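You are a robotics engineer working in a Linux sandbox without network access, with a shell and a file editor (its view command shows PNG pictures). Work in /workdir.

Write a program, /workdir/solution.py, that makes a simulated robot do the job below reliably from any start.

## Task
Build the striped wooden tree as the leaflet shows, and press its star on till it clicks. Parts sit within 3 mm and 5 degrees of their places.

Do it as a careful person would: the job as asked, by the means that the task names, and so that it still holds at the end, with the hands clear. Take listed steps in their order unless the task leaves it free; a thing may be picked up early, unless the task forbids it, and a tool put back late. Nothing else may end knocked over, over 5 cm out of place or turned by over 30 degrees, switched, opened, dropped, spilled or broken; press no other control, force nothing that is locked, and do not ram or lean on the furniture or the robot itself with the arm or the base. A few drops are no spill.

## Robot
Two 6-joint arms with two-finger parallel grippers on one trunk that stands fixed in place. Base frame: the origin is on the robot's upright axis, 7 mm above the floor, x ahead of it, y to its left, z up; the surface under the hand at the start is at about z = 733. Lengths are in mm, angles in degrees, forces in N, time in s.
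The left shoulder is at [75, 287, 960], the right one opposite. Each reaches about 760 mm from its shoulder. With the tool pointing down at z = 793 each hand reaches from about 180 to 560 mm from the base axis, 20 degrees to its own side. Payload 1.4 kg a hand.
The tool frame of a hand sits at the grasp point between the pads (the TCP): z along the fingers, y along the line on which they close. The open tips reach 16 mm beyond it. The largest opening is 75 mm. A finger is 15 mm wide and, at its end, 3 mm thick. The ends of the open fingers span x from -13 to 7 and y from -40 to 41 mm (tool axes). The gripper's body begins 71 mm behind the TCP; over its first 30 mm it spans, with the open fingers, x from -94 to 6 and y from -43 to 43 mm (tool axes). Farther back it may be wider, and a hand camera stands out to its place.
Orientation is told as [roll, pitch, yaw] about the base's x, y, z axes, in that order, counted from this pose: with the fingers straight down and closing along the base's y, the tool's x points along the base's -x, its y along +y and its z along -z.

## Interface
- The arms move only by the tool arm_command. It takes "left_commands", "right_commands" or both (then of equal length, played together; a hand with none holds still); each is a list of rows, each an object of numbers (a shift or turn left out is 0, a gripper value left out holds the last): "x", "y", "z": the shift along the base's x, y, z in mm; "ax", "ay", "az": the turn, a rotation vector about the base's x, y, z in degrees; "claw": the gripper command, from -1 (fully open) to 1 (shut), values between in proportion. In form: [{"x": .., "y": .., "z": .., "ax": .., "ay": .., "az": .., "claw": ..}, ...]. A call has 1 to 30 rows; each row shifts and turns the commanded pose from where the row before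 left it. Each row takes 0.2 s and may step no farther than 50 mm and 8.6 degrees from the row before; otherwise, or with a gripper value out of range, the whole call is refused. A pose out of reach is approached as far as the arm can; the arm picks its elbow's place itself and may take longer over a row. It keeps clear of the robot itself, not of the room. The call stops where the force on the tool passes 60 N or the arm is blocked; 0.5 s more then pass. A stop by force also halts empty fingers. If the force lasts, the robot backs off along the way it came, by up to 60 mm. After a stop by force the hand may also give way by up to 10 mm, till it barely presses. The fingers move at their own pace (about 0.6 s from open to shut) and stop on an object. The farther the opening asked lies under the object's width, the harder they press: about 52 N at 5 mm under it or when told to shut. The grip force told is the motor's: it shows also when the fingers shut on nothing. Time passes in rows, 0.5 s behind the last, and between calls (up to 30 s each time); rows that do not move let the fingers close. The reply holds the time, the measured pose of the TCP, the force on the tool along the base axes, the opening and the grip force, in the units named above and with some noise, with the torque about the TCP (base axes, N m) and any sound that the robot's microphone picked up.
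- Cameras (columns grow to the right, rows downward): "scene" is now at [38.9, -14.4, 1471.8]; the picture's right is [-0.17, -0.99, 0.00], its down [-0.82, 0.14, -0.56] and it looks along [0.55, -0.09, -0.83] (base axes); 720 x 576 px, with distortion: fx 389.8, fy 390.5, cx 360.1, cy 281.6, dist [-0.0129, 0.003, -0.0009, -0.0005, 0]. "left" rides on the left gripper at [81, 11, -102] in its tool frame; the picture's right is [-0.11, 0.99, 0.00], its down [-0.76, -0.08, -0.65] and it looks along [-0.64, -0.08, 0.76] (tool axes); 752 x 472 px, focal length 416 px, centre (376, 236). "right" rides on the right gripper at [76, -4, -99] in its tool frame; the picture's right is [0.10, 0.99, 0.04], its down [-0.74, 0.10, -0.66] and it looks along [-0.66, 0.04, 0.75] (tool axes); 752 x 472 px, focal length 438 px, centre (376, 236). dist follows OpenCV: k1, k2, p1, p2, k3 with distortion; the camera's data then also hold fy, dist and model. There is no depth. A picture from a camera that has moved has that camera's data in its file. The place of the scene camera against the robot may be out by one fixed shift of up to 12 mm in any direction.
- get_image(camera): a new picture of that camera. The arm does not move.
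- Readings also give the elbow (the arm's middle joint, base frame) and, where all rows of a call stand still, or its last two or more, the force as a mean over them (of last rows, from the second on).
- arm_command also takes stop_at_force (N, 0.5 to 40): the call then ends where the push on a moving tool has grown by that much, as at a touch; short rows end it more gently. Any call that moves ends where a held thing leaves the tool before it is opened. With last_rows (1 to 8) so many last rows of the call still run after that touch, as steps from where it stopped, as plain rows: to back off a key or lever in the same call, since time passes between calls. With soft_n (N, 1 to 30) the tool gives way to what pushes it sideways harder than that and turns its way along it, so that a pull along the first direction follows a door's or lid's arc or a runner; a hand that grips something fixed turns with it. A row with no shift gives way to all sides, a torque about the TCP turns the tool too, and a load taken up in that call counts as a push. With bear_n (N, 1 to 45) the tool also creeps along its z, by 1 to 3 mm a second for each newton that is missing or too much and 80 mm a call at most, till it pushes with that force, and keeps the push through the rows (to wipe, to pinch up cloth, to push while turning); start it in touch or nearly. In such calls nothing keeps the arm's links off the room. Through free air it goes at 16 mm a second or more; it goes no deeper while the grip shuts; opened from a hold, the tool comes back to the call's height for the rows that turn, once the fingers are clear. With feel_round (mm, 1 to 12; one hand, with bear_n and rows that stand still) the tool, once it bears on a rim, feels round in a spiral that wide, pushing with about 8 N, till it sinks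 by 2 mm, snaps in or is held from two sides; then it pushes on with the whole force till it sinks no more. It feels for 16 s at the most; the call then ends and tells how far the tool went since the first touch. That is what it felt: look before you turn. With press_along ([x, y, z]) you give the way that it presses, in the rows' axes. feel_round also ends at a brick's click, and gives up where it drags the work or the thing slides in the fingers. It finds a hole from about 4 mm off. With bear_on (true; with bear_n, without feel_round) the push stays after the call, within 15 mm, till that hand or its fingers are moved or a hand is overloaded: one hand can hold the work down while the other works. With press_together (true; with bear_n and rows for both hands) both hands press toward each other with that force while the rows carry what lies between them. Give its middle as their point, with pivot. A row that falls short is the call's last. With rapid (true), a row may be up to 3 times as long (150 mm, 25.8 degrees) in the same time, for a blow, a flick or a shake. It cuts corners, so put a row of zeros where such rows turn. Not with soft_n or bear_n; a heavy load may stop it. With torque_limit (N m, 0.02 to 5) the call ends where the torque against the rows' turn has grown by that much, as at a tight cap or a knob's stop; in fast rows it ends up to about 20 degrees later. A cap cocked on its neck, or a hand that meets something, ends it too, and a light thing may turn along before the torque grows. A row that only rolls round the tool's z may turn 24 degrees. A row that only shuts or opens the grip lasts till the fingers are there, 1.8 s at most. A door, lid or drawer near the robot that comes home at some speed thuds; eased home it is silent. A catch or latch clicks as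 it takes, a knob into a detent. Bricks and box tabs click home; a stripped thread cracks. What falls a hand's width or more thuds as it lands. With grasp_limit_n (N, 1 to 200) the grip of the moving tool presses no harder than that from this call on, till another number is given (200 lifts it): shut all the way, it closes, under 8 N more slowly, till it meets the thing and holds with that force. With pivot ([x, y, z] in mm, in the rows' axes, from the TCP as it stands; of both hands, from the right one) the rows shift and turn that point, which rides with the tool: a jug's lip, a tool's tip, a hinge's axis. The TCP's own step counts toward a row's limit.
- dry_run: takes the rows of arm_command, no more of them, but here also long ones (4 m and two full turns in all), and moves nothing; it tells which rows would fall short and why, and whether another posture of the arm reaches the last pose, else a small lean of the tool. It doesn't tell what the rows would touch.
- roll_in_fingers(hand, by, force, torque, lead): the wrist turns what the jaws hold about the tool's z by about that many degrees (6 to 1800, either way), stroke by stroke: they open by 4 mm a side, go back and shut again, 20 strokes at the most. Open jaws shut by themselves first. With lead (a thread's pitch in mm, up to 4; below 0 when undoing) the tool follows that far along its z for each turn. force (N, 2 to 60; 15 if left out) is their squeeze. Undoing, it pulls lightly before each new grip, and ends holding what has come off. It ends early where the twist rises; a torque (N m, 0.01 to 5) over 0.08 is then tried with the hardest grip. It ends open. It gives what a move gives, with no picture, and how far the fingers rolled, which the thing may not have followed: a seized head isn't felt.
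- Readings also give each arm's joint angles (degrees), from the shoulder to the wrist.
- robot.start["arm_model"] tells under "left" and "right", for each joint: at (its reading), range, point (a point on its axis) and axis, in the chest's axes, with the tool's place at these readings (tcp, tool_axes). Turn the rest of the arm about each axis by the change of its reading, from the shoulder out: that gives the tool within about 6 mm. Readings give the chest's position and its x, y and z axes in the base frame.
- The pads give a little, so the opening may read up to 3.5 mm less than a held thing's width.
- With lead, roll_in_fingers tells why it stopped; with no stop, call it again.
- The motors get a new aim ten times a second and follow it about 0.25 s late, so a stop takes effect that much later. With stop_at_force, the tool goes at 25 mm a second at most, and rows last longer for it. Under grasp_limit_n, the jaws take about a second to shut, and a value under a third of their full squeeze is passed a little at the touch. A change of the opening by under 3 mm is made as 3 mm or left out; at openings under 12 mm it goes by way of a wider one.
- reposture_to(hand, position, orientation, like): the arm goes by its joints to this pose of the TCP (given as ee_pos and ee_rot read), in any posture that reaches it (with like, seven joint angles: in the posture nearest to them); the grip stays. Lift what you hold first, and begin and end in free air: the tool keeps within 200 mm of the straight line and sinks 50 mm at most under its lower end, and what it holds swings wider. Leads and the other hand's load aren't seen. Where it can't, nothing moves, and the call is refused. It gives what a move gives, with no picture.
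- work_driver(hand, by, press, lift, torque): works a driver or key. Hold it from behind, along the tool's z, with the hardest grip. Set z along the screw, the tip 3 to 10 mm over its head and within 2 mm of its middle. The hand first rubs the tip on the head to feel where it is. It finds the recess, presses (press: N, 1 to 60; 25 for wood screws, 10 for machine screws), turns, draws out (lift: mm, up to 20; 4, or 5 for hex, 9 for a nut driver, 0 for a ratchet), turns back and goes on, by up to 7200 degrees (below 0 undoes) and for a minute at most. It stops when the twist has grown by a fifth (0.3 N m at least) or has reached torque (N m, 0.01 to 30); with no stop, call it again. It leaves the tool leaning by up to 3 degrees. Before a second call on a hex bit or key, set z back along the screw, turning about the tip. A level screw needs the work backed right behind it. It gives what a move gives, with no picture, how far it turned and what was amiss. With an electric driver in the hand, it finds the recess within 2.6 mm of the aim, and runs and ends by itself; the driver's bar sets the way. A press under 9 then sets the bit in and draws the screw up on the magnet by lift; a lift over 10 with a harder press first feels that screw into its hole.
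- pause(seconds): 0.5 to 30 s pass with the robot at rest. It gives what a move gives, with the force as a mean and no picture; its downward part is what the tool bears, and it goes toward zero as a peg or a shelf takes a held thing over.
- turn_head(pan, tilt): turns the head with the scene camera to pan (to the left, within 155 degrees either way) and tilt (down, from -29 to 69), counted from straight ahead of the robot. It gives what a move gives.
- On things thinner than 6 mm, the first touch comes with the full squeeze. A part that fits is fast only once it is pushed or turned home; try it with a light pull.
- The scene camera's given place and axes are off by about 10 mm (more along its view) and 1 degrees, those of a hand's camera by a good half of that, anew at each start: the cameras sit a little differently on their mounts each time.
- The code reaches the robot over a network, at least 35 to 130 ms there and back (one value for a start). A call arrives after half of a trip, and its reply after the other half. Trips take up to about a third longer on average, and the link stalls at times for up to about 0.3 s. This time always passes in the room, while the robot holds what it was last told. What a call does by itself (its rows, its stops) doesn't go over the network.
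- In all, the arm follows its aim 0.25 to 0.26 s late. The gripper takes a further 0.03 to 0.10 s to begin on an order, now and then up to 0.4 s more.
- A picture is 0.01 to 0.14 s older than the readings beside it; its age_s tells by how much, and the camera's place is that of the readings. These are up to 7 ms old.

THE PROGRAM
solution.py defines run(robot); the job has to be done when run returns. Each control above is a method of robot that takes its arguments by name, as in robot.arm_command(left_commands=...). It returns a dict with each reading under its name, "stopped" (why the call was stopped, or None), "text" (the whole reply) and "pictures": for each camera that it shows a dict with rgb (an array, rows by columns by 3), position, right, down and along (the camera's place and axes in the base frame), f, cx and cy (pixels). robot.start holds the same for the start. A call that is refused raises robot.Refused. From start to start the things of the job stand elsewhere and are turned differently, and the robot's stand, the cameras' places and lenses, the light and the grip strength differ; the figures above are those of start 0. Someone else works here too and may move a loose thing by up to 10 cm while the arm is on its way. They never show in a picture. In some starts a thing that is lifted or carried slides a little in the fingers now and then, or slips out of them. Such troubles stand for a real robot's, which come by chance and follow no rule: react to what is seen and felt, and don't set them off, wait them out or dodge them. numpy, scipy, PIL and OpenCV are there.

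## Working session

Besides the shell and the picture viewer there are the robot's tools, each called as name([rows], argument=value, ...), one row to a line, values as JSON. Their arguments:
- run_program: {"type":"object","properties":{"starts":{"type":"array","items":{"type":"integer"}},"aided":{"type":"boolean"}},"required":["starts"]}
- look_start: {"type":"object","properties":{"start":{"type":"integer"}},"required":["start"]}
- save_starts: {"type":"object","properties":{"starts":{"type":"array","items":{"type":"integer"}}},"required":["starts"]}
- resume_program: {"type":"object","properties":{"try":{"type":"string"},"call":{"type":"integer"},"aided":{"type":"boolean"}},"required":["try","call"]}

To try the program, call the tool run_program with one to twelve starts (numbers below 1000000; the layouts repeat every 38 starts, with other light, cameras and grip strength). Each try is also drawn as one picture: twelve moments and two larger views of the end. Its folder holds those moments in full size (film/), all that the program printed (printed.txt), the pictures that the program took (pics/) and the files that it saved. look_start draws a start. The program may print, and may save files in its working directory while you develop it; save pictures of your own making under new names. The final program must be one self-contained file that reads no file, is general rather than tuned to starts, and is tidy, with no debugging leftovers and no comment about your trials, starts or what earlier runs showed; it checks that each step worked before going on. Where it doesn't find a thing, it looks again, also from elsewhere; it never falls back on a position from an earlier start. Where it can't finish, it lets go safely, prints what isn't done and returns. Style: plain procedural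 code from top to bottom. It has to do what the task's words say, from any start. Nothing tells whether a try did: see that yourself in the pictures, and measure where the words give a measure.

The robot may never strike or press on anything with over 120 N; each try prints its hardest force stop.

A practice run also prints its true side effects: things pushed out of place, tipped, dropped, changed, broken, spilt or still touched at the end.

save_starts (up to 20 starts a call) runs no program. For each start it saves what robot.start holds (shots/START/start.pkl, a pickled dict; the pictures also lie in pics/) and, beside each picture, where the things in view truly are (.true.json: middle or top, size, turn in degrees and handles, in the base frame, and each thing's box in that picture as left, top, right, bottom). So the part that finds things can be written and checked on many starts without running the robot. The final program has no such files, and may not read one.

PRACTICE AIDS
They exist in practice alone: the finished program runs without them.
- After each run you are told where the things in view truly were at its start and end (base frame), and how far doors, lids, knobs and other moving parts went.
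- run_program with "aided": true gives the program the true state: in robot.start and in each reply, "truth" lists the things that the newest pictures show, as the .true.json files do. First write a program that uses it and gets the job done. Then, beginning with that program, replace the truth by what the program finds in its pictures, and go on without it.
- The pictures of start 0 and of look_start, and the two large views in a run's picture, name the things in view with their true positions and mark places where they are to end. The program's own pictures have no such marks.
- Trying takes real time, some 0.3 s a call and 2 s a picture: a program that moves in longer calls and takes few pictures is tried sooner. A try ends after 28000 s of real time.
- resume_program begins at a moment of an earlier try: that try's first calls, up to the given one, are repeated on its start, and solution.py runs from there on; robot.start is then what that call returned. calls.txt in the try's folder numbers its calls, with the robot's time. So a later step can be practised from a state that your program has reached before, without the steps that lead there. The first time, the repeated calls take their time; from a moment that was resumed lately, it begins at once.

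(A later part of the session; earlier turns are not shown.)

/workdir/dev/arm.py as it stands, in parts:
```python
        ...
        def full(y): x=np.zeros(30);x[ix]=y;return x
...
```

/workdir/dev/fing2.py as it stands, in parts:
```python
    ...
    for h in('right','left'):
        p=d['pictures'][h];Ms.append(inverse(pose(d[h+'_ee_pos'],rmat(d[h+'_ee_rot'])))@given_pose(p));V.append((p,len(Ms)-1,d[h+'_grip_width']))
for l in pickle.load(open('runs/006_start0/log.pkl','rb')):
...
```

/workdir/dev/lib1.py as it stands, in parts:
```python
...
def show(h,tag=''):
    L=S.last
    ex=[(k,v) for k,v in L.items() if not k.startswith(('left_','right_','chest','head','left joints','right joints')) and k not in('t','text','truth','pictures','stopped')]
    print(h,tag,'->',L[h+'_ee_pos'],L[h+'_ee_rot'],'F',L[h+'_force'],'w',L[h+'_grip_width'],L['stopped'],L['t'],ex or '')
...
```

View /workdir/dev/b.png

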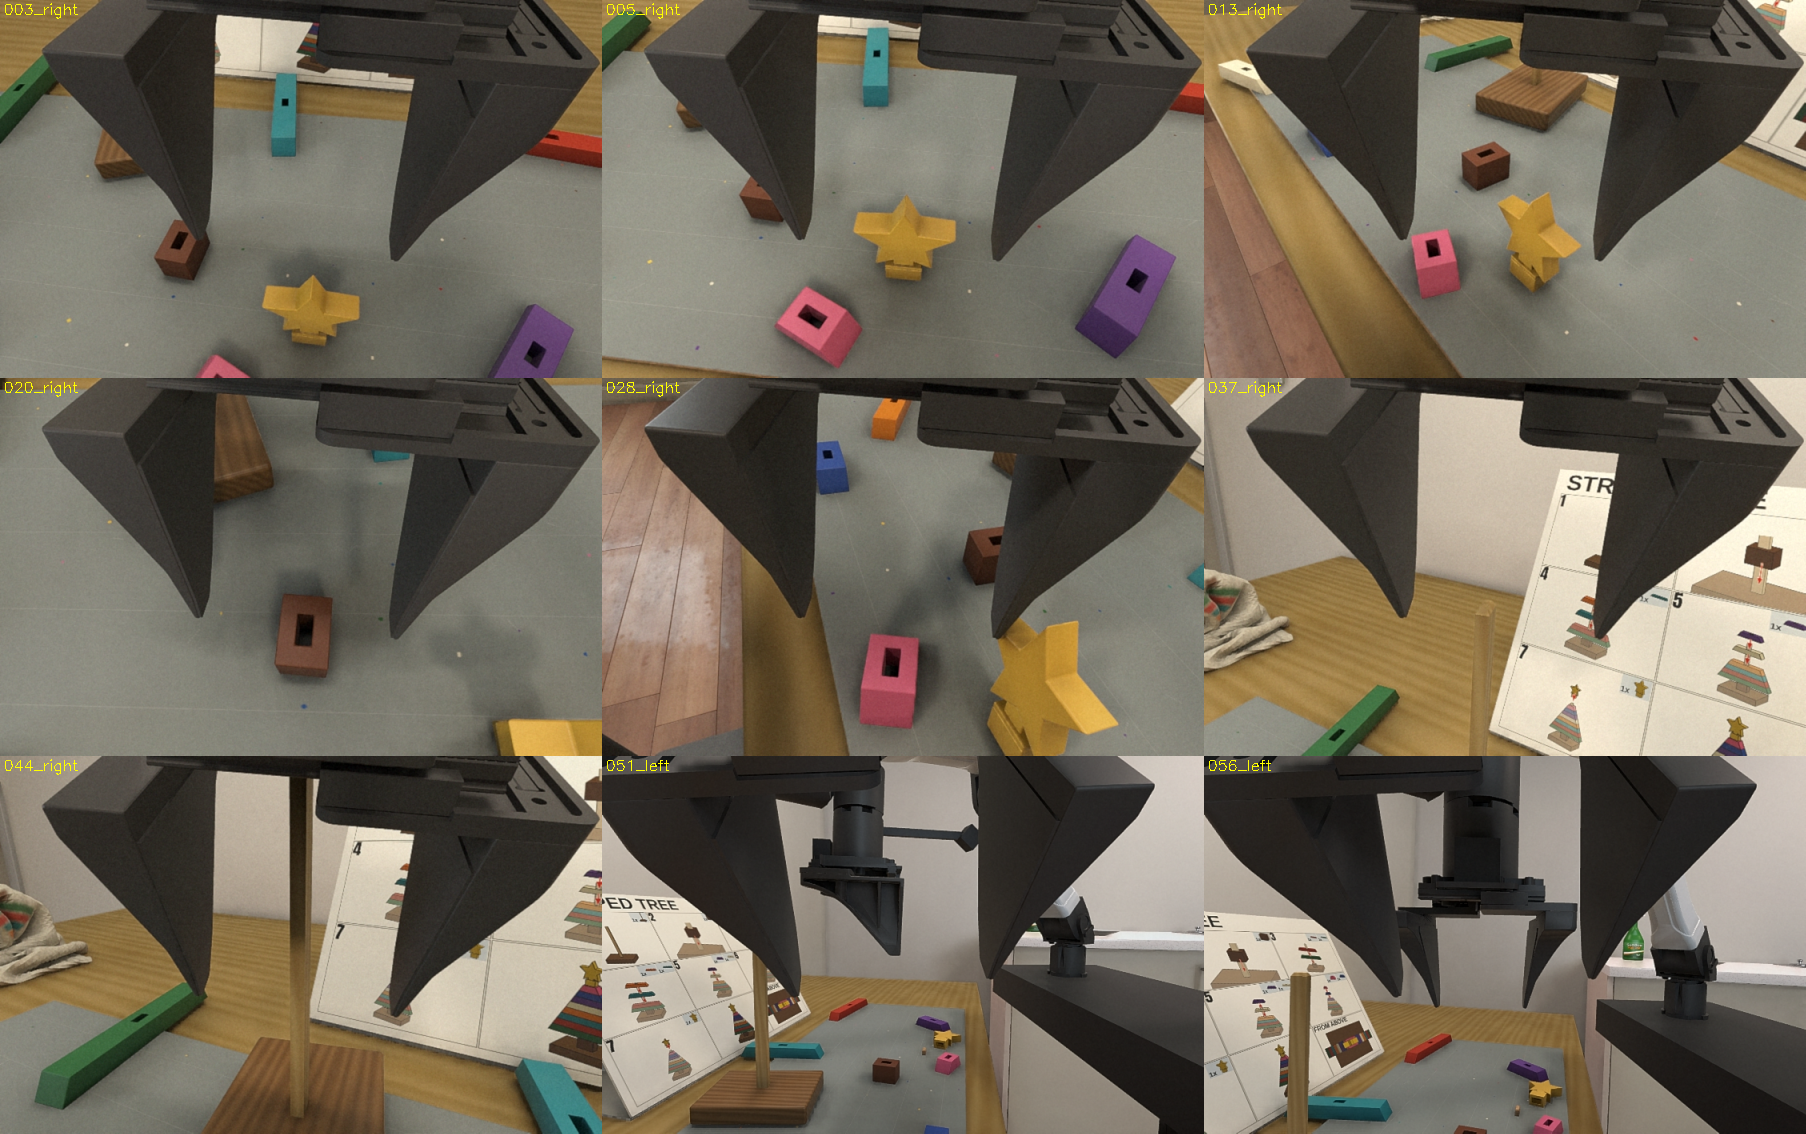

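```bash
cd /workdir && df -h . | tail -1 && cat > src/a_geom.py <<'EOF'
"""Builds the striped wooden tree: trunk, eight slats from the longest up, then the star.

Lengths are in mm, angles in degrees. A pose is a 4 x 4 matrix in the base frame.
A part's own frame has x along its length, z along its hole, and its origin under the hole.
One Kalman filter holds the poses of all parts and the errors of the arms and cameras;
every picture corrects it through the parts' edges.
"""
import itertools
from types import SimpleNamespace

import cv2
import numpy as np
from scipy.linalg import eigvalsh
from scipy.spatial import ConvexHull
from scipy.spatial.transform import Rotation


# ---------------------------------------------------------------- poses

X, Y, Z = 0, 1, 2


def length(vector):
    return np.linalg.norm(vector, axis=-1)


def unit(vector):
    return vector / np.maximum(length(vector), 1e-9)[..., None]


def ramp(value, zero, one):
    return np.clip((value - zero) / (one - zero), 0, 1)


def grid(*ranges):
    """All combinations of the given values, one to a row."""
    return np.array(list(itertools.product(*ranges)), float)


def pose(place=(0, 0, 0), axes=np.eye(3)):
    result = np.eye(4)
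    result[:3, :3], result[:3, 3] = axes, place
    return result


def shift(x=0.0, y=0.0, z=0.0):
    place = np.stack(np.broadcast_arrays(x, y, z), -1)
    result = np.zeros(place.shape[:-1] + (4, 4)) + np.eye(4)
    result[..., :3, 3] = place
    return result


def spin(axis, degrees):
    angle, i, j = np.radians(degrees), (axis + 1) % 3, (axis + 2) % 3
    result = np.zeros(np.shape(angle) + (4, 4)) + np.eye(4)
    result[..., i, i] = result[..., j, j] = np.cos(angle)
    result[..., j, i], result[..., i, j] = np.sin(angle), -np.sin(angle)
    return result


def inverse(frame):
    return np.linalg.inv(frame)


def carried(frame, points):
    """Rows of points given in a frame (or in each of many), told in the frame's parent."""
    return points @ np.swapaxes(frame[..., :3, :3], -1, -2) + frame[..., None, :3, 3]


def turn_of(frame):
    return Rotation.from_matrix(frame[..., :3, :3]).as_rotvec(degrees=True)


def nudged(frame, step):
    """The pose shifted by step[:3] and turned by step[3:6], both in its own axes."""
    return frame @ pose(step[:3], cv2.Rodrigues(np.radians(step[3:6]))[0])


def step_between(first, second):
    between = inverse(first) @ second
    return np.r_[between[:3, 3], turn_of(between)]


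def way_between(first, second):
    """Shift and turn from one pose to another, along the base's axes."""
    return np.r_[second[:3, 3] - first[:3, 3], turn_of(second @ inverse(first))]


def twists(frame):
    """Turns small steps in a frame's own axes into steps about the base's origin."""
    result = np.zeros((6, 6))
    result[:3, :3] = result[3:, 3:] = frame[:3, :3]
    result[:3, 3:] = np.radians(np.cross(frame[:3, 3], frame[:3, :3].T).T)
    return result


def yaw_of(frame):
    return np.degrees(np.arctan2(frame[..., 1, 0], frame[..., 0, 0]))


def tilt_of(frame):
    return np.degrees(np.arccos(np.clip(frame[..., 2, 2], -1, 1)))
EOF
cat > src/b_shapes.py <<'EOF'


# ---------------------------------------------------------------- the kit, at scale 1

SLATS = ["green", "red", "teal", "orange", "cream", "purple", "blue", "pink"]
ORDER = ["trunk"] + SLATS + ["star"]
PARTS = ["foot"] + ORDER
WIDTH, SLAT_HEIGHT, TRUNK_HEIGHT, PLATE_HEIGHT, POST_TOP = 23.45, 17.3, 25.2, 21.5, 201.8
STAR_MIDDLE, STAR_THICKNESS = 37.4, 13.6
BOARD_HALF = np.array([151.0, 390.0])

# Hue and its tolerance, then the limits of saturation and of brightness, against the board's grey.
COLOURS = {
    "foot": (24, 26, 0.2, 0.9, -1.4, 0.35),
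    "trunk": (20, 24, 0.2, 0.8, -1.8, 0.1),
    "green": (130, 30, 0.16, 9, -1.8, 0.35),
    "red": (2, 19, 0.55, 9, -1.4, 0.8),
    "teal": (185, 20, 0.24, 9, -1.4, 0.6),
    "orange": (31, 12, 0.62, 9, -0.7, 1.2),
    "cream": (35, 180, -1, 0.4, 0.15, 2),
    "purple": (270, 28, 0.24, 9, -1.6, 0.6),
    "blue": (222, 17, 0.3, 9, -1.6, 0.8),
    "pink": (332, 16, 0.34, 9, -1.0, 1),
    "star": (50, 10, 0.62, 9, -0.7, 1.2),
}


def ring(long, wide, z):
    return np.array([[1, -1, 0], [1, 1, 0], [-1, 1, 0], [-1, -1, 0]]) * [long / 2, wide / 2, 0] + [0, 0, z]


def loft(rings):
    """Edges (two ends, two face normals) of a body through rings that run anticlockwise about its axis."""
    axis = unit(rings[-1].mean(0) - rings[0].mean(0))
    count = len(rings[0])
    sides = [unit(np.cross(np.roll(a, -1, 0) - a, b - a)) for a, b in zip(rings, rings[1:])]
    layers = [np.tile(-axis, (count, 1))] + sides + [np.tile(axis, (count, 1))]
    edges = []
    for k, points in enumerate(rings):
        for i in range(count):
            edges.append([points[i], points[(i + 1) % count], layers[k][i], layers[k + 1][i]])
            if k < len(sides):
                edges.append([points[i], rings[k + 1][i], sides[k][i - 1], sides[k][i]])
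    return edges


def shape_of(edges, rounding, bodies):
    corners = np.vstack(bodies)
    return SimpleNamespace(
        edges=np.array(edges), rounding=np.broadcast_to(rounding, len(edges)), bodies=bodies,
        planes=[np.unique(ConvexHull(body).equations.round(5), axis=0) for body in bodies],
        corners=corners, size=np.ptp(corners, axis=0))


def block_shape(bottom, top, height):
    rings = [ring(bottom, WIDTH, 0), ring(top, WIDTH, height)]
    edges = loft(rings)
    for z, normal in ((0, (0, 0, -1)), (height, (0, 0, 1))):
        hole = ring(14.3, 7.4, z)
        edges += [[a, b, normal, normal] for a, b in zip(hole, np.roll(hole, -1, 0))]
    return shape_of(edges, 0.5, [np.vstack(rings)])


def foot_shape():
    plate = [ring(127.3, 88, 0), ring(127.3, 88, PLATE_HEIGHT)]
    post = [ring(13.5, 6.6, PLATE_HEIGHT), ring(13.5, 6.6, POST_TOP - 2.5), ring(9.5, 2.2, POST_TOP)]
    return shape_of(loft(plate) + loft(post), [2.2] * 12 + [0.4] * 20, [np.vstack(plate), np.vstack(post)])


def star_shape():
    angle, radius = np.radians(36 * np.arange(10)), np.tile([28.2, 12.6], 5)
    faces = [np.c_[radius * np.sin(angle), np.full(10, y), STAR_MIDDLE + radius * np.cos(angle)]
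             for y in (-STAR_THICKNESS / 2, STAR_THICKNESS / 2)]
    socket = [ring(19.6, 15.6, 0), ring(19.6, 15.6, 11)]
    neck = [ring(12, 13, 11), ring(12, 13, STAR_MIDDLE)]
    rays = [np.vstack([np.vstack([face[[i - 1, i, i + 1]], face.mean(0)]) for face in faces])
            for i in range(0, 10, 2)]
    edges = [edge for edge in loft(faces) if not any(abs(x) < 1 and z < STAR_MIDDLE for x, _, z in edge[:2])]
    return shape_of(edges + loft(socket), 0.4, rays + [np.vstack(socket), np.vstack(neck)])


SHAPES = {"foot": foot_shape(), "trunk": block_shape(33.2, 33.2, TRUNK_HEIGHT), "star": star_shape()}
SHAPES.update({name: block_shape(168 - 17.6 * i, 150.4 - 17.6 * i, SLAT_HEIGHT) for i, name in enumerate(SLATS)})
EOF
cat > src/c_arm.py <<'EOF'


# ---------------------------------------------------------------- the arms' geometry

HANDS = ["left", "right"]
OTHER = {"left": "right", "right": "left"}
SHOULDER = {"left": np.array([60.0, 300, 960]), "right": np.array([60.0, -300, 960])}
# For each joint: its place on the link before, its axis, its sense and its reading when unturned.
CHAIN = [((0, 0, 0), Z, 1, 0), ((20, 0, 0), Y, 1, 0), ((0, 0, 264), Y, 1, 90),
         ((245, 0, 60), Y, 1, 90), ((0, 0, -74), X, -1, 90), ((0, 0, 0), Z, -1, 90)]
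WRIST = np.array([-44, 0, -166.3])
DOWN = pose(axes=np.diag([-1.0, 1, -1]))
LOWEST, HIGHEST = np.array([-148, -88, 28, -88, 2, -118]), np.array([148, 118, 175, 88, 178, 118])
WIDEST = 75.0
# Sections of a finger, from its root to its tip: z, least x, greatest x and thickness, in tool axes.
FINGER = np.array([[-71, -94, 6, 25], [-52, -90, 6, 25], [-34, -49, 6, 16.5],
                   [-12.5, -30, 6, 7.5], [9, -11, 6, 3.7], [15.5, -6, 6, 2.5]])


def links(hand, joints):
    """The frames of the six joints and of the tool, for one posture or for many."""
    frames = [shift(*SHOULDER[hand])]
    for i, (place, axis, sense, zero) in enumerate(CHAIN):
        frames.append(frames[-1] @ pose(place) @ spin(axis, sense * (joints[..., i] - zero)))
    return frames[1:] + [frames[-1] @ pose(WRIST) @ DOWN]


def joint_twists(frames):
    return np.array([sense * twists(frame)[:, 3 + axis] for frame, (_, axis, sense, _) in zip(frames, CHAIN)]).T


def joints_for(hand, tool):
    """The posture for a tool pose (or for many); out of reach, the elbow comes out beyond its limit."""
    wrist = tool[..., :3, 3] + tool[..., :3, :3] @ WRIST - SHOULDER[hand]
    swing = np.degrees(np.arctan2(wrist[..., Y], wrist[..., X]))
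    axes = spin(Z, -swing) @ tool @ DOWN
    pitch = np.arctan2(axes[..., 0, 2], axes[..., 2, 2])
    lean = np.arcsin(np.clip(axes[..., 1, 2], -1, 1))
    roll = np.arctan2(axes[..., 1, 0], axes[..., 1, 1])
    out, up = length(wrist[..., :2]) + 74 * np.sin(pitch) - 20, wrist[..., Z] + 74 * np.cos(pitch)
    upper, lower = 264, np.hypot(245, 60)
    bend = np.arccos(np.clip((out ** 2 + up ** 2 - upper ** 2 - lower ** 2) / (2 * upper * lower), -1, 1))
    shoulder = np.arctan2(out, up) - np.arctan2(lower * np.sin(bend), upper + lower * np.cos(bend))
    elbow = bend + np.arctan2(60, 245)
    return np.degrees(np.stack(
        [np.radians(swing), shoulder, elbow, pitch - shoulder - elbow + np.pi, np.pi / 2 + lean, -roll], -1))


def joint_room(joints):
    return np.minimum(joints - LOWEST, HIGHEST - joints).min(-1)


def row_of_balls(first, last, radius, count):
    return np.c_[np.linspace(first, last, count), np.full(count, radius)]


# Balls (x, y, z, radius) that cover the arm, each set with the number of the frame that carries it.
LINK_BALLS = [(0, row_of_balls((0, 0, -40), (20, 0, 0), 50, 2)),
              (1, row_of_balls((0, 0, 44), (0, 0, 264), 46, 6)),
              (2, row_of_balls((50, 0, 55), (245, 0, 60), 40, 6)),
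              (3, row_of_balls((40, 0, -65), (0, 0, -65), 44, 2)),
              (6, row_of_balls((-44, 0, -160), (-44, 0, -110), 36, 3))]
ROUGH_HAND = np.array([[-20, 0, -25, 50], [-44, -25, -75, 60], [-44, 25, -75, 60], [25, 0, -112, 25],
                       [78, 0, -105, 38]], float)


def link_balls(frames, on_tool):
    """Middles and radii of the balls on an arm's links, and of further ones on its tool."""
    sets = LINK_BALLS + [(6, on_tool)]
    return (np.concatenate([carried(frames[i], balls[:, :3]) for i, balls in sets], -2),
            np.concatenate([balls[:, 3] for _, balls in sets]))


def hand_balls(opening, lens):
    """Small balls that cover the fingers, the gripper's body and the camera, in tool axes."""
    balls = []
    for z in np.linspace(14.5, -60, 11):
        low, high, thick = (np.interp(z, FINGER[:, 0], FINGER[:, i]) for i in (1, 2, 3))
        ys = opening / 2 + np.array([1, thick - 1])
        balls.append(grid(np.linspace(low + 1, high - 1, int((high - low) / 14) + 2), np.r_[ys, -ys], [z], [1]))
    balls.append(grid(np.linspace(-85, -3, 8), np.linspace(-33, 33, 7), [-61.5], [9]))
    balls.append(grid(np.linspace(-80, -8, 4), np.linspace(-30, 30, 3), [-84], [17]))
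    housing = carried(lens, np.array([[0, 0, -12.0]]))[0]
    balls += [row_of_balls((-10, 0, -115), housing, 7, 8), [[*housing, 21]]]
    return np.vstack(balls)


def hand_bodies(opening):
    """Convex pieces of the fingers and of the gripper's body, in tool axes."""
    bodies = [grid((-94, 6), (-43, 43), (-101, -71)), grid((-20, 3), (-opening / 2, 36 - opening / 2), (-71, -52)),
              grid((-94, -70), (opening / 2, opening / 2 - 36), (-71, -52))]
    for side in (-1, 1):
        sections = [grid((low, high), (side * opening / 2, side * (opening / 2 + thick)), [z])
                    for z, low, high, thick in FINGER]
        bodies += [np.vstack(pair) for pair in zip(sections, sections[1:])]
    return bodies
EOF
cat > src/d_filter.py <<'EOF'


# ---------------------------------------------------------------- what is known, and how well

SCALE, LEVEL = 0, 1
PLAY = np.array([0.1, 0.12, 0.15, 0.25, 0.25, 0.25])


def read_pose(reply, hand):
    axes = Rotation.from_euler("xyz", reply[hand + "_ee_rot"], degrees=True).as_matrix()
    return pose(reply[hand + "_ee_pos"], axes) @ DOWN


def given_pose(shot):
    left, _, right = np.linalg.svd(np.c_[shot["right"], shot["down"], shot["along"]])
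    return pose(shot["position"], left @ right)


def new_world(robot):
    """The filter's state: the kit's scale (in percent), the board's level, the arms, cameras and parts."""
    world = SimpleNamespace(robot=robot, reply=robot.start, scale=1.0, level=745.0, board=None,
                            head=np.eye(4), arms={}, nodes={}, greys={})
    spread = [3.0, 10.0]

    def slots(values):
        spread.extend(values)
        return np.arange(len(spread) - 6, len(spread))

    world.nodes["scene camera"] = SimpleNamespace(parent="head", pose=np.eye(4), at=slots([10, 10, 14, 1, 1, 1]))
    for hand in HANDS:
        tool = read_pose(robot.start, hand)
        bracket = inverse(tool) @ given_pose(robot.start["pictures"][hand])
        world.arms[hand] = SimpleNamespace(
            joints=joints_for(hand, tool), aim=tool, bracket=bracket, opening=robot.start[hand + "_grip_width"],
            error=np.zeros(6), error_at=slots([1.5, 1.5, 1.5, 2.5, 2.5, 2.5]), play=np.zeros(6), play_at=slots(PLAY),
            drag=DRAG.copy(), stick=STICK.copy(), finger_fits=0)
        world.nodes[hand + " camera"] = SimpleNamespace(parent=hand, pose=bracket, at=slots([3, 3, 5, 0.5, 0.5, 0.5]))
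    for name in PARTS:
        world.nodes[name] = SimpleNamespace(parent=None, pose=None, at=slots([1] * 6))
    world.cov = np.diag(np.square(spread))
    return world


def located(world, name):
    """The pose of a hand, camera or part, and how it shifts and turns with each entry of the state."""
    if name in world.nodes:
        node = world.nodes[name]
        frame, slope = located(world, node.parent)
        frame = frame @ node.pose
        slope[:, node.at] = twists(frame)
        return frame, slope
    slope = np.zeros((6, len(world.cov)))
    if name in HANDS:
        arm = world.arms[name]
        frames = links(name, posture(world, name))
        slope[:, arm.error_at] = slope[:, arm.play_at] = joint_twists(frames)
        return frames[-1], slope
    return (world.head if name == "head" else np.eye(4)), slope


def posture(world, hand):
    arm = world.arms[hand]
    return arm.joints + arm.error + arm.play


def where(world, name):
    return located(world, name)[0]


def seen_from(world, viewer, name):
    """The pose of one thing in the frame of another, and its slope in the thing's own axes."""
    (base, base_slope), (frame, slope) = located(world, viewer), located(world, name)
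    return inverse(base) @ frame, twists(inverse(frame)) @ (slope - base_slope)


def known_parts(world):
    return [name for name in PARTS if world.nodes[name].pose is not None]


def riders(world, parent):
    return [name for name in known_parts(world) if world.nodes[name].parent == parent]


def correct(world, change):
    world.scale *= 1 + change[SCALE] / 100
    world.level += change[LEVEL]
    for arm in world.arms.values():
        arm.error, arm.play = arm.error + change[arm.error_at], arm.play + change[arm.play_at]
    for node in world.nodes.values():
        if node.pose is not None:
            node.pose = nudged(node.pose, change[node.at])


def absorb(world, viewer, name, fit):
    """Takes in a measured pose and scale, given with the curvature and gradient of their cost."""
    total = np.zeros(len(world.cov))
    for _ in range(3):
        frame, slope = seen_from(world, viewer, name)
        slope = np.vstack([slope, np.eye(len(total))[SCALE]])
        gap = np.r_[step_between(frame, fit.frame), 100 * (fit.scale / world.scale - 1)] + slope @ total
        gain = world.cov @ slope.T @ inverse(np.eye(7) + fit.curvature @ slope @ world.cov @ slope.T)
        change = gain @ (fit.curvature @ gap - fit.gradient) - total
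        correct(world, change)
        total += change
    world.cov = world.cov - gain @ fit.curvature @ slope @ world.cov
    world.cov = (world.cov + world.cov.T) / 2


def restate(world, at, slope):
    """Replaces some entries of the state by a linear function of the whole."""
    change = np.eye(len(world.cov))
    change[at] = slope
    world.cov = change @ world.cov @ change.T


def loosen(world, name, spread, axes=np.eye(4)):
    """Adds doubt about a part's pose: three shifts and three turns along the given axes."""
    own = np.kron(np.eye(2), where(world, name)[:3, :3].T @ axes[:3, :3]) * spread
    at = world.nodes[name].at
    world.cov[np.ix_(at, at)] += own @ own.T


def hand_over(world, name, parent):
    """Lets a part ride on a hand, or on nothing, from where it is now."""
    node = world.nodes[name]
    frame, slope = seen_from(world, parent, name)
    node.parent, node.pose = parent, frame
    restate(world, node.at, slope)


def assume(world, name, parent, frame, spread):
    """Forgets a part's pose and takes a new one; without a parent, its height goes with the board's."""
    node = world.nodes[name]
    node.parent, node.pose = parent, frame
    slope = np.zeros((6, len(world.cov)))
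    if parent is None:
        slope[:3, LEVEL] = frame[Z, :3]
    elif parent == "foot":
        slope[Z, SCALE] = frame[Z, 3] / 100
    restate(world, node.at, slope)
    loosen(world, name, spread, where(world, parent))


def note_joints(world, hand, joints):
    """Takes new joint readings; the farther the arm went, the less is known of its play."""
    arm = world.arms[hand]
    kept = np.exp(-length(joints - arm.joints) / 40)
    arm.joints, arm.play = joints, arm.play * kept
    world.cov[arm.play_at] *= kept
    world.cov[:, arm.play_at] *= kept
    world.cov[arm.play_at, arm.play_at] += (1 - kept ** 2) * PLAY ** 2
    world.cov[arm.error_at, arm.error_at] += (1 - kept ** 2) * (PLAY / 8) ** 2
EOF
cat > src/e_vision.py <<'EOF'


# ---------------------------------------------------------------- pictures

FAR = 5000.0
PLATFORM = grid((-150, 140), (-420, 420), (843, 893))
# Outlines of a finger (two ends, the way outward, the number of samples), y counted from its pad.
FINGER_EDGES = [((-47.35, 1.99, -31.46), (-18.2, 0.18, 0.8), (0, -1, 0), 20),
                ((-4, 0, 15.04), (2, 0, 15), (0, -1, 1), 5),
                ((5.52, 0.64, 14.83), (5.85, 1.79, 15.06), (0, 0, 1), 3),
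                ((5.85, 3.04, 13.01), (5.88, 6.38, -6), (0, 1, 0), 10),
                ((6.07, 7.43, -12.49), (6.18, 20.8, -44.89), (0, 1, 0), 24)]
RACK_EDGE = ((2.19, -12, -52.44), (2.44, -30, -52.66), (0, 0, 1), 10)


def project(shot, points):
    """Pixels of points that are given in the camera's frame."""
    depth = np.maximum(points[..., Z], 5.0)
    x, y = points[..., X] / depth, points[..., Y] / depth
    if "dist" in shot:
        k1, k2, p1, p2, k3 = shot["dist"][:5]
        r = np.minimum(x * x + y * y, 3)
        bulge = 1 + r * (k1 + r * (k2 + r * k3))
        x, y = (x * bulge + 2 * p1 * x * y + p2 * (r + 2 * x * x),
                y * bulge + 2 * p2 * x * y + p1 * (r + 2 * y * y))
    return np.stack([shot["f"] * x + shot["cx"], shot.get("fy", shot["f"]) * y + shot["cy"]], -1)


def pixels_of(world, view, points):
    return project(view.shot, carried(inverse(where(world, view.eye)), points))


def spot_under(world, view, pixel, height):
    """The point at that height which a pixel shows."""
    ray = np.array([0, 0, 100.0])
    for _ in range(8):
        ray[:2] += (pixel - project(view.shot, ray)) * 100 / view.shot["f"]
    eye = where(world, view.eye)
    ray = eye[:3, :3] @ ray
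    return eye[:3, 3] + ray * (height - eye[Z, 3]) / min(ray[Z], -1)


def values_at(image, pixels):
    """The image's values at rows of pixels, 0 outside it."""
    return cv2.remap(image, np.float32(pixels)[None], None, cv2.INTER_NEAREST)[0]


def paint(image, pixels, value):
    hull = cv2.convexHull(np.int32(np.clip(pixels, -9000, 9000).round()))
    cv2.fillConvexPoly(image, hull, float(value))


def robot_cover(world, view):
    """For each pixel, the depth from which on the robot hides what is there."""
    to_eye = inverse(where(world, view.eye))
    bodies = [carried(to_eye, PLATFORM)] if view.camera == "scene" else []
    circle = np.c_[np.cos(np.arange(12) * np.pi / 6), np.sin(np.arange(12) * np.pi / 6)]
    for hand in HANDS:
        frames = [to_eye @ frame for frame in links(hand, posture(world, hand))]
        bodies += [carried(frames[-1], body) for body in hand_bodies(world.arms[hand].opening)]
        if hand != view.camera:
            for middle, radius in zip(*link_balls(frames, ROUGH_HAND[3:] * [1, 1, 1, 0.7])):
                across = np.linalg.svd(middle[None])[2][1:]
                bodies.append(middle + radius * circle @ across)
    cover = np.full(view.image.shape[:2], FAR, np.float32)
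    for body in sorted(bodies, key=lambda body: -body[:, Z].min()):
        if body[:, Z].min() > 10:
            paint(cover, project(view.shot, body), body[:, Z].min())
    cover[[0, -1]] = cover[:, [0, -1]] = 0
    return cv2.erode(cover, np.ones((7, 7)))


def board_area(world, view, margin):
    """The pixels that show the board, or the table within a margin round it (less on the leaflet's side)."""
    deep, wide = BOARD_HALF * world.scale
    points = grid(np.linspace(-deep - margin, deep + min(margin, 60), 12),
                  np.linspace(-wide - margin, wide + margin, 24), [world.level])
    points = carried(inverse(where(world, view.eye)) @ world.board, points)
    area = np.zeros(view.cover.shape, np.uint8)
    if (points[:, Z] > 30).any():
        paint(area, project(view.shot, points[points[:, Z] > 30]), 1)
    return area > 0


def tones(image, grey):
    """Hue, saturation and brightness on a log scale, against a grey of the same camera."""
    red, green, blue = cv2.split(np.log((cv2.GaussianBlur(image, (0, 0), 0.8) + 8) / np.float32(grey + 8)))
    warm, lime = red - (green + blue) / 2, 0.866 * (green - blue)
    return np.degrees(np.arctan2(lime, warm)), np.hypot(warm, lime), np.maximum(np.maximum(red, green), blue)


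def likeness(view, name):
    """For each pixel, from 0 to 1, how well its colour suits a part."""
    if name not in view.likeness:
        hue, tolerance, pale, vivid, dark, bright = COLOURS[name]
        hues, saturation, brightness = view.tones
        off = abs((hues - hue + 180) % 360 - 180)
        view.likeness[name] = np.float32(
            ramp(off, tolerance + 5, tolerance - 5)
            * ramp(saturation, pale - 0.07, pale + 0.07) * ramp(saturation, vivid + 0.1, vivid - 0.1)
            * ramp(brightness, dark - 0.1, dark + 0.1) * ramp(brightness, bright + 0.1, bright - 0.1))
    return view.likeness[name]


def find_board(world, view):
    """Fits the grey board's rectangle in a plan of the table that is made from the picture."""
    cell = 5.0
    xs, ys = np.arange(-100, 950, cell), np.arange(-750, 750, cell)
    points = grid(xs, ys, [world.level])
    pixels = np.float32(pixels_of(world, view, points)).reshape(len(xs), len(ys), 2)
    plan = cv2.remap(view.image, pixels, None, cv2.INTER_LINEAR)
    free = cv2.remap(view.cover, pixels, None, cv2.INTER_NEAREST) == FAR
    ahead = free & (abs(xs - 410) < 80)[:, None] & (abs(ys) < 200)
    if ahead.sum() < 200:
        return False
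    _, saturation, brightness = tones(plan, np.median(plan[ahead], 0))
    gain = np.float32((ramp(saturation, 0.2, 0.1) * ramp(abs(brightness), 0.5, 0.3) - 0.5) * free)
    best = 0.15
    for yaw in np.arange(-60, 60, 1.5):
        stencil = np.zeros((161, 181), np.float32)
        paint(stencil, carried(spin(Z, yaw), ring(*2 * BOARD_HALF, 0))[:, [Y, X]] / cell + [90, 80], 1)
        _, score, _, (column, row) = cv2.minMaxLoc(cv2.matchTemplate(gain, stencil / stencil.sum(), cv2.TM_CCORR))
        if score > best:
            best, world.board = score, shift(xs[row + 80], ys[column + 90]) @ spin(Z, yaw)
    return world.board is not None


def take_view(world, camera):
    """A new picture with what is needed to find parts in it; None if the board's grey is unknown."""
    shot = world.robot.get_image(camera=camera)["pictures"][camera]
    view = SimpleNamespace(camera=camera, eye=camera + " camera", shot=shot,
                           image=np.float32(shot["rgb"]), likeness={})
    if camera in HANDS:
        arm = world.arms[camera]
        note_joints(world, camera, joints_for(camera, given_pose(shot) @ inverse(arm.bracket)))
        if arm.finger_fits < 3 and arm.opening > WIDEST - 3:
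            arm.finger_fits += fit_fingers(world, view)
    else:
        world.head = given_pose(shot)
    view.cover = robot_cover(world, view)
    if world.board is None and not find_board(world, view):
        return None
    bare = board_area(world, view, -15) & (view.cover == FAR) & (outlines(world, view, known_parts(world)) == 0)
    if bare.sum() > 3000:
        world.greys[camera] = np.median(view.image[bare][::7], 0)
    if camera not in world.greys:
        return None
    view.tones = tones(view.image, world.greys[camera])
    return view


def outlines(world, view, names):
    image = np.zeros(view.cover.shape, np.uint8)
    for name in names:
        frame = seen_from(world, view.eye, name)[0]
        for body in SHAPES[name].bodies:
            points = carried(frame, body * world.scale)
            if points[:, Z].min() > 10:
                paint(image, project(view.shot, points), 1)
    return image


# ---------------------------------------------------------------- fitting edges

def solids(name, frame, scale):
    """The planes that bound each convex piece of a part, in the camera's frame."""
    return [(planes * [1, 1, 1, scale]) @ inverse(frame) for planes in SHAPES[name].planes]


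def hidden(points, pieces):
    result = np.zeros(len(points), bool)
    for planes in pieces:
        slope = points @ planes[:, :3].T
        cut = -(planes[:, 3] + 0.15) / np.where(abs(slope) < 1e-9, 1e-9, slope)
        result |= np.where(slope < 0, cut, 0).max(1) < np.minimum(np.where(slope >= 0, cut, 1).min(1), 1)
    return result


def edge_samples(view, name, frame, scale, others):
    """Points on the visible edges of a part, with their pixels and outward normals in the picture."""
    shape = SHAPES[name]
    ends, faces = shape.edges[:, :2] * scale, shape.edges[:, 2:]
    sight = unit(ends.mean(1) - inverse(frame)[:3, 3])
    facing = -(faces * sight[:, None]).sum(-1)
    rim = facing.min(1) < 0
    outward = faces.sum(1)
    grazed = unit(np.cross(ends[:, 1] - ends[:, 0], sight))
    grazed = np.where(rim[:, None], grazed * np.sign((grazed * outward).sum(1))[:, None], unit(outward))
    corner = outward / np.maximum(1 + (faces[:, 0] * faces[:, 1]).sum(1), 0.4)[:, None]
    rounding = (grazed - corner) * shape.rounding[:, None]

    in_camera = carried(frame, ends)
    run = np.diff(project(view.shot, in_camera), axis=1)[:, 0]
    span = length(run)
    usable = (facing.max(1) > 0.06) & (rim | (facing.min(1) > 0.15)) & (in_camera[..., Z].min(1) > 20) & (span > 4)
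    counts = np.where(usable, np.clip((span - 3) / 3, 1, 40), 0).astype(int)
    edge = np.repeat(np.arange(len(ends)), counts)
    share = (np.arange(len(edge)) - (np.cumsum(counts) - counts)[edge] + 0.5) / counts[edge]
    share = (1.5 + share * (span[edge] - 3)) / span[edge]
    points = ends[edge, 0] + share[:, None] * (ends[edge, 1] - ends[edge, 0])
    if len(points) < 8:
        return None
    in_camera = carried(frame, points)
    pixels = project(view.shot, in_camera)
    normals = unit(run[edge])[:, ::-1] * [-1, 1]
    normals *= np.sign(((project(view.shot, carried(frame, points + outward[edge])) - pixels) * normals).sum(1)
                       + 1e-9)[:, None]
    shown = (values_at(view.cover, pixels) > in_camera[:, Z]) & ~hidden(in_camera, solids(name, frame, scale) + others)
    if (shown & rim[edge]).sum() < 8:
        return None
    return SimpleNamespace(points=(points + rounding[edge])[shown] / scale, pixels=pixels[shown],
                           normals=normals[shown], rim=rim[edge][shown], share=shown[rim[edge]].mean())


def find_edges(view, own, samples, reach):
    """For each sample, the likeliest edge along its normal, and how far that can be trusted."""
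    steps = np.arange(-reach - 3, reach + 3.1, 0.5)
    lines = np.float32(samples.pixels[:, None] + steps[:, None] * samples.normals[:, None])
    along = np.float32(samples.normals[:, None, ::-1] * [-1.2, 1.2])
    profile = sum(cv2.remap(view.image, lines + k * along, None, cv2.INTER_CUBIC, borderMode=cv2.BORDER_REPLICATE)
                  for k in (-1, 0, 1)) / 3
    colour = cv2.remap(own, lines, None, cv2.INTER_LINEAR)
    inside, outside = np.maximum(colour[:, :-12], colour[:, 3:-9]), np.minimum(colour[:, 12:], colour[:, 9:-3])
    suits = np.where(samples.rim[:, None], (0.15 + inside) * (1.25 - outside), np.maximum(inside, colour[:, 12:]) + 0.1)
    contrast = length(profile[:, 7:-3] - profile[:, 3:-7])
    middle = contrast[:, 1:-1]
    peaks = (middle >= contrast[:, :-2]) & (middle > contrast[:, 2:])
    score = np.sqrt(middle) * suits * np.exp(-0.7 * (steps[6:-6] / reach) ** 2) * peaks
    row, best = np.arange(len(score)), score.argmax(1)
    before, peak, after = (contrast[row, best + k] for k in range(3))
    offset = steps[6:-6][best] + 0.25 * (before - after) / np.minimum(before - 2 * peak + after, -1e-6)
    trust = ramp(peak, 5, 25) * (score[row, best] > 0) * ramp(suits[row, best], 0.1, 0.5)
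    return samples.pixels + np.where(trust > 0, offset, 0)[:, None] * samples.normals, trust


def pixel_slopes(shot, frame, points, normals):
    """How far points move along image normals with a step of their frame and with a percent of scale."""
    pixels = project(shot, carried(frame, points))
    pull = np.stack([((project(shot, carried(frame, points + 0.01 * axis)) - pixels) * normals).sum(1)
                     for axis in np.eye(3)], 1) / 0.01
    return pixels, np.c_[pull, np.radians(np.cross(points, pull)), (pull * points).sum(1) / 100]


def fit_edges(view, own, sample, frame, scale, doubt, step, reaches):
    """Moves a pose and a scale, within their doubt, till the sampled edges lie on the picture's."""
    stiffness = np.zeros((8, 8))
    stiffness[:7, :7], stiffness[7, 7] = inverse(doubt), 1 / 0.3 ** 2
    step = np.r_[step, 0]
    for reach in reaches:
        samples = sample(nudged(frame, step), scale * (1 + step[6] / 100))
        if samples is None:
            return None
        found, trust = find_edges(view, own, samples, reach)
        for tolerance in (reach / 2, reach / 3, reach / 4):
            fit = SimpleNamespace(frame=nudged(frame, step), scale=scale * (1 + step[6] / 100), step=step[:7])
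            pixels, slopes = pixel_slopes(view.shot, fit.frame, samples.points * fit.scale, samples.normals)
            slopes = np.c_[slopes, samples.rim]
            misses = ((pixels - found) * samples.normals).sum(1) + step[7] * samples.rim
            weights = trust / (1 + (misses / tolerance) ** 2) / (0.3 * reach) ** 2
            curvature, gradient = slopes.T @ (slopes * weights[:, None]), slopes.T @ (weights * misses)
            swell = step[7]
            step = step - np.linalg.solve(curvature + stiffness, gradient + stiffness @ step)
    # The last unknown is the swelling of the outline by blur; it is left free.
    leak = curvature[:7, 7] / (curvature[7, 7] + stiffness[7, 7])
    fit.curvature = curvature[:7, :7] - np.outer(leak, curvature[7, :7])
    fit.gradient = gradient[:7] - leak * (gradient[7] + stiffness[7, 7] * swell)
    fit.surprise = fit.step @ stiffness[:7, :7] @ fit.step
    met = ramp(trust, 0, 0.3) * ramp(abs(misses), 1.5, 0.8)
    normals = samples.normals[samples.rim]
    fit.support = eigvalsh(normals.T @ (normals * met[samples.rim, None]) + np.eye(2), normals.T @ normals + np.eye(2))[0]
    fit.met, fit.share, fit.samples = met, samples.share, samples
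    return fit


def blunted(fit, floor):
    """The fit, made no surer than a floor of doubt allows."""
    softer = inverse(np.eye(7) + fit.curvature @ floor)
    fit.curvature, fit.gradient = softer @ fit.curvature, softer @ fit.gradient
    return fit


def fit_fingers(world, view):
    """Finds how a hand's camera sits on its bracket from the outline of the open fingers."""
    half = np.array([0, world.arms[view.camera].opening / 2, 0])
    rows = [np.hstack([(np.linspace(first, last, count) + half), np.tile(np.subtract(last, first), (count, 1)),
                       np.tile(outward, (count, 1))]) * np.tile([1, side, 1], 3)
            for side, edges in ((1, FINGER_EDGES), (-1, FINGER_EDGES + [RACK_EDGE]))
            for first, last, outward, count in edges]
    points, along, outward = np.split(np.vstack(rows), 3, axis=1)

    def sample(frame, _):
        pixels, ahead, beside = (project(view.shot, carried(frame, points + 0.01 * way)) for way in (0, along, outward))
        normals = unit(ahead - pixels)[:, ::-1] * [-1, 1]
        normals *= np.sign(((beside - pixels) * normals).sum(1))[:, None]
        return SimpleNamespace(points=points, pixels=pixels, normals=normals, rim=np.ones(len(points), bool), share=1)

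    frame, slope = seen_from(world, view.eye, view.camera)
    on_fingers = grid([6], (-half[Y] - 5, half[Y] + 5), range(-40, -15, 2))
    dark = np.median(values_at(view.image, project(view.shot, carried(frame, on_fingers))), 0)
    _, saturation, brightness = tones(view.image, dark)
    own = np.float32(ramp(saturation, 0.2, 0.1) * ramp(brightness, 0.5, 0.25))
    floor = np.diag([0.4, 0.3, 0.4, 0.4, 0.4, 0.4, 0.01]) ** 2
    doubt = floor + np.pad(slope @ world.cov @ slope.T, (0, 1))
    fit = fit_edges(view, own, sample, frame, 1.0, doubt, np.zeros(7), (30, 24, 16, 8, 5, 3, 2))
    if fit.support < 0.55:
        return False
    fit.scale = world.scale
    fit.curvature[6] = fit.curvature[:, 6] = fit.gradient[6] = 0
    absorb(world, view.eye, view.camera, blunted(fit, floor))
    return True


# ---------------------------------------------------------------- finding and following parts

def colour_gain(world, view, name):
    """Above 0 where a pixel speaks for a part (with what rides on it), below 0 where against."""
    group = [name] + riders(world, name)
    gain = np.max([likeness(view, member) for member in group], 0) - np.float32(0.5)
    if world.nodes[name].parent is None:
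        table = ~board_area(world, view, 0)
        near = table & board_area(world, view, 60) & (view.cover == FAR)
        if near.any():
            gain[table] = np.minimum(gain[table], 0.5 * ramp(gain[near].mean(), -0.1, -0.4))
        gain[outlines(world, view, [other for other in known_parts(world) if other not in group]) > 0] *= 0.2
    return gain * (view.cover == FAR)


def best_overlay(world, view, name, frame, gain, reach):
    """Slides a part's outline over the colour gain; gives the best score and its shift in pixels."""
    members = [(name, frame)] + [(rider, frame @ world.nodes[rider].pose) for rider in riders(world, name)]
    pieces = [project(view.shot, carried(at, body * world.scale)) for member, at in members
              for body in SHAPES[member].bodies]
    size = np.array(gain.shape[::-1])
    low = np.clip(np.vstack(pieces).min(0), -reach, size).astype(int) - 6
    high = np.clip(np.vstack(pieces).max(0), 0, size + reach).astype(int) + 7
    inner = np.zeros((high - low)[::-1], np.float32)
    for piece in pieces:
        paint(inner, piece - low, 1)
    border = cv2.dilate(inner, np.ones((9, 9))) - inner
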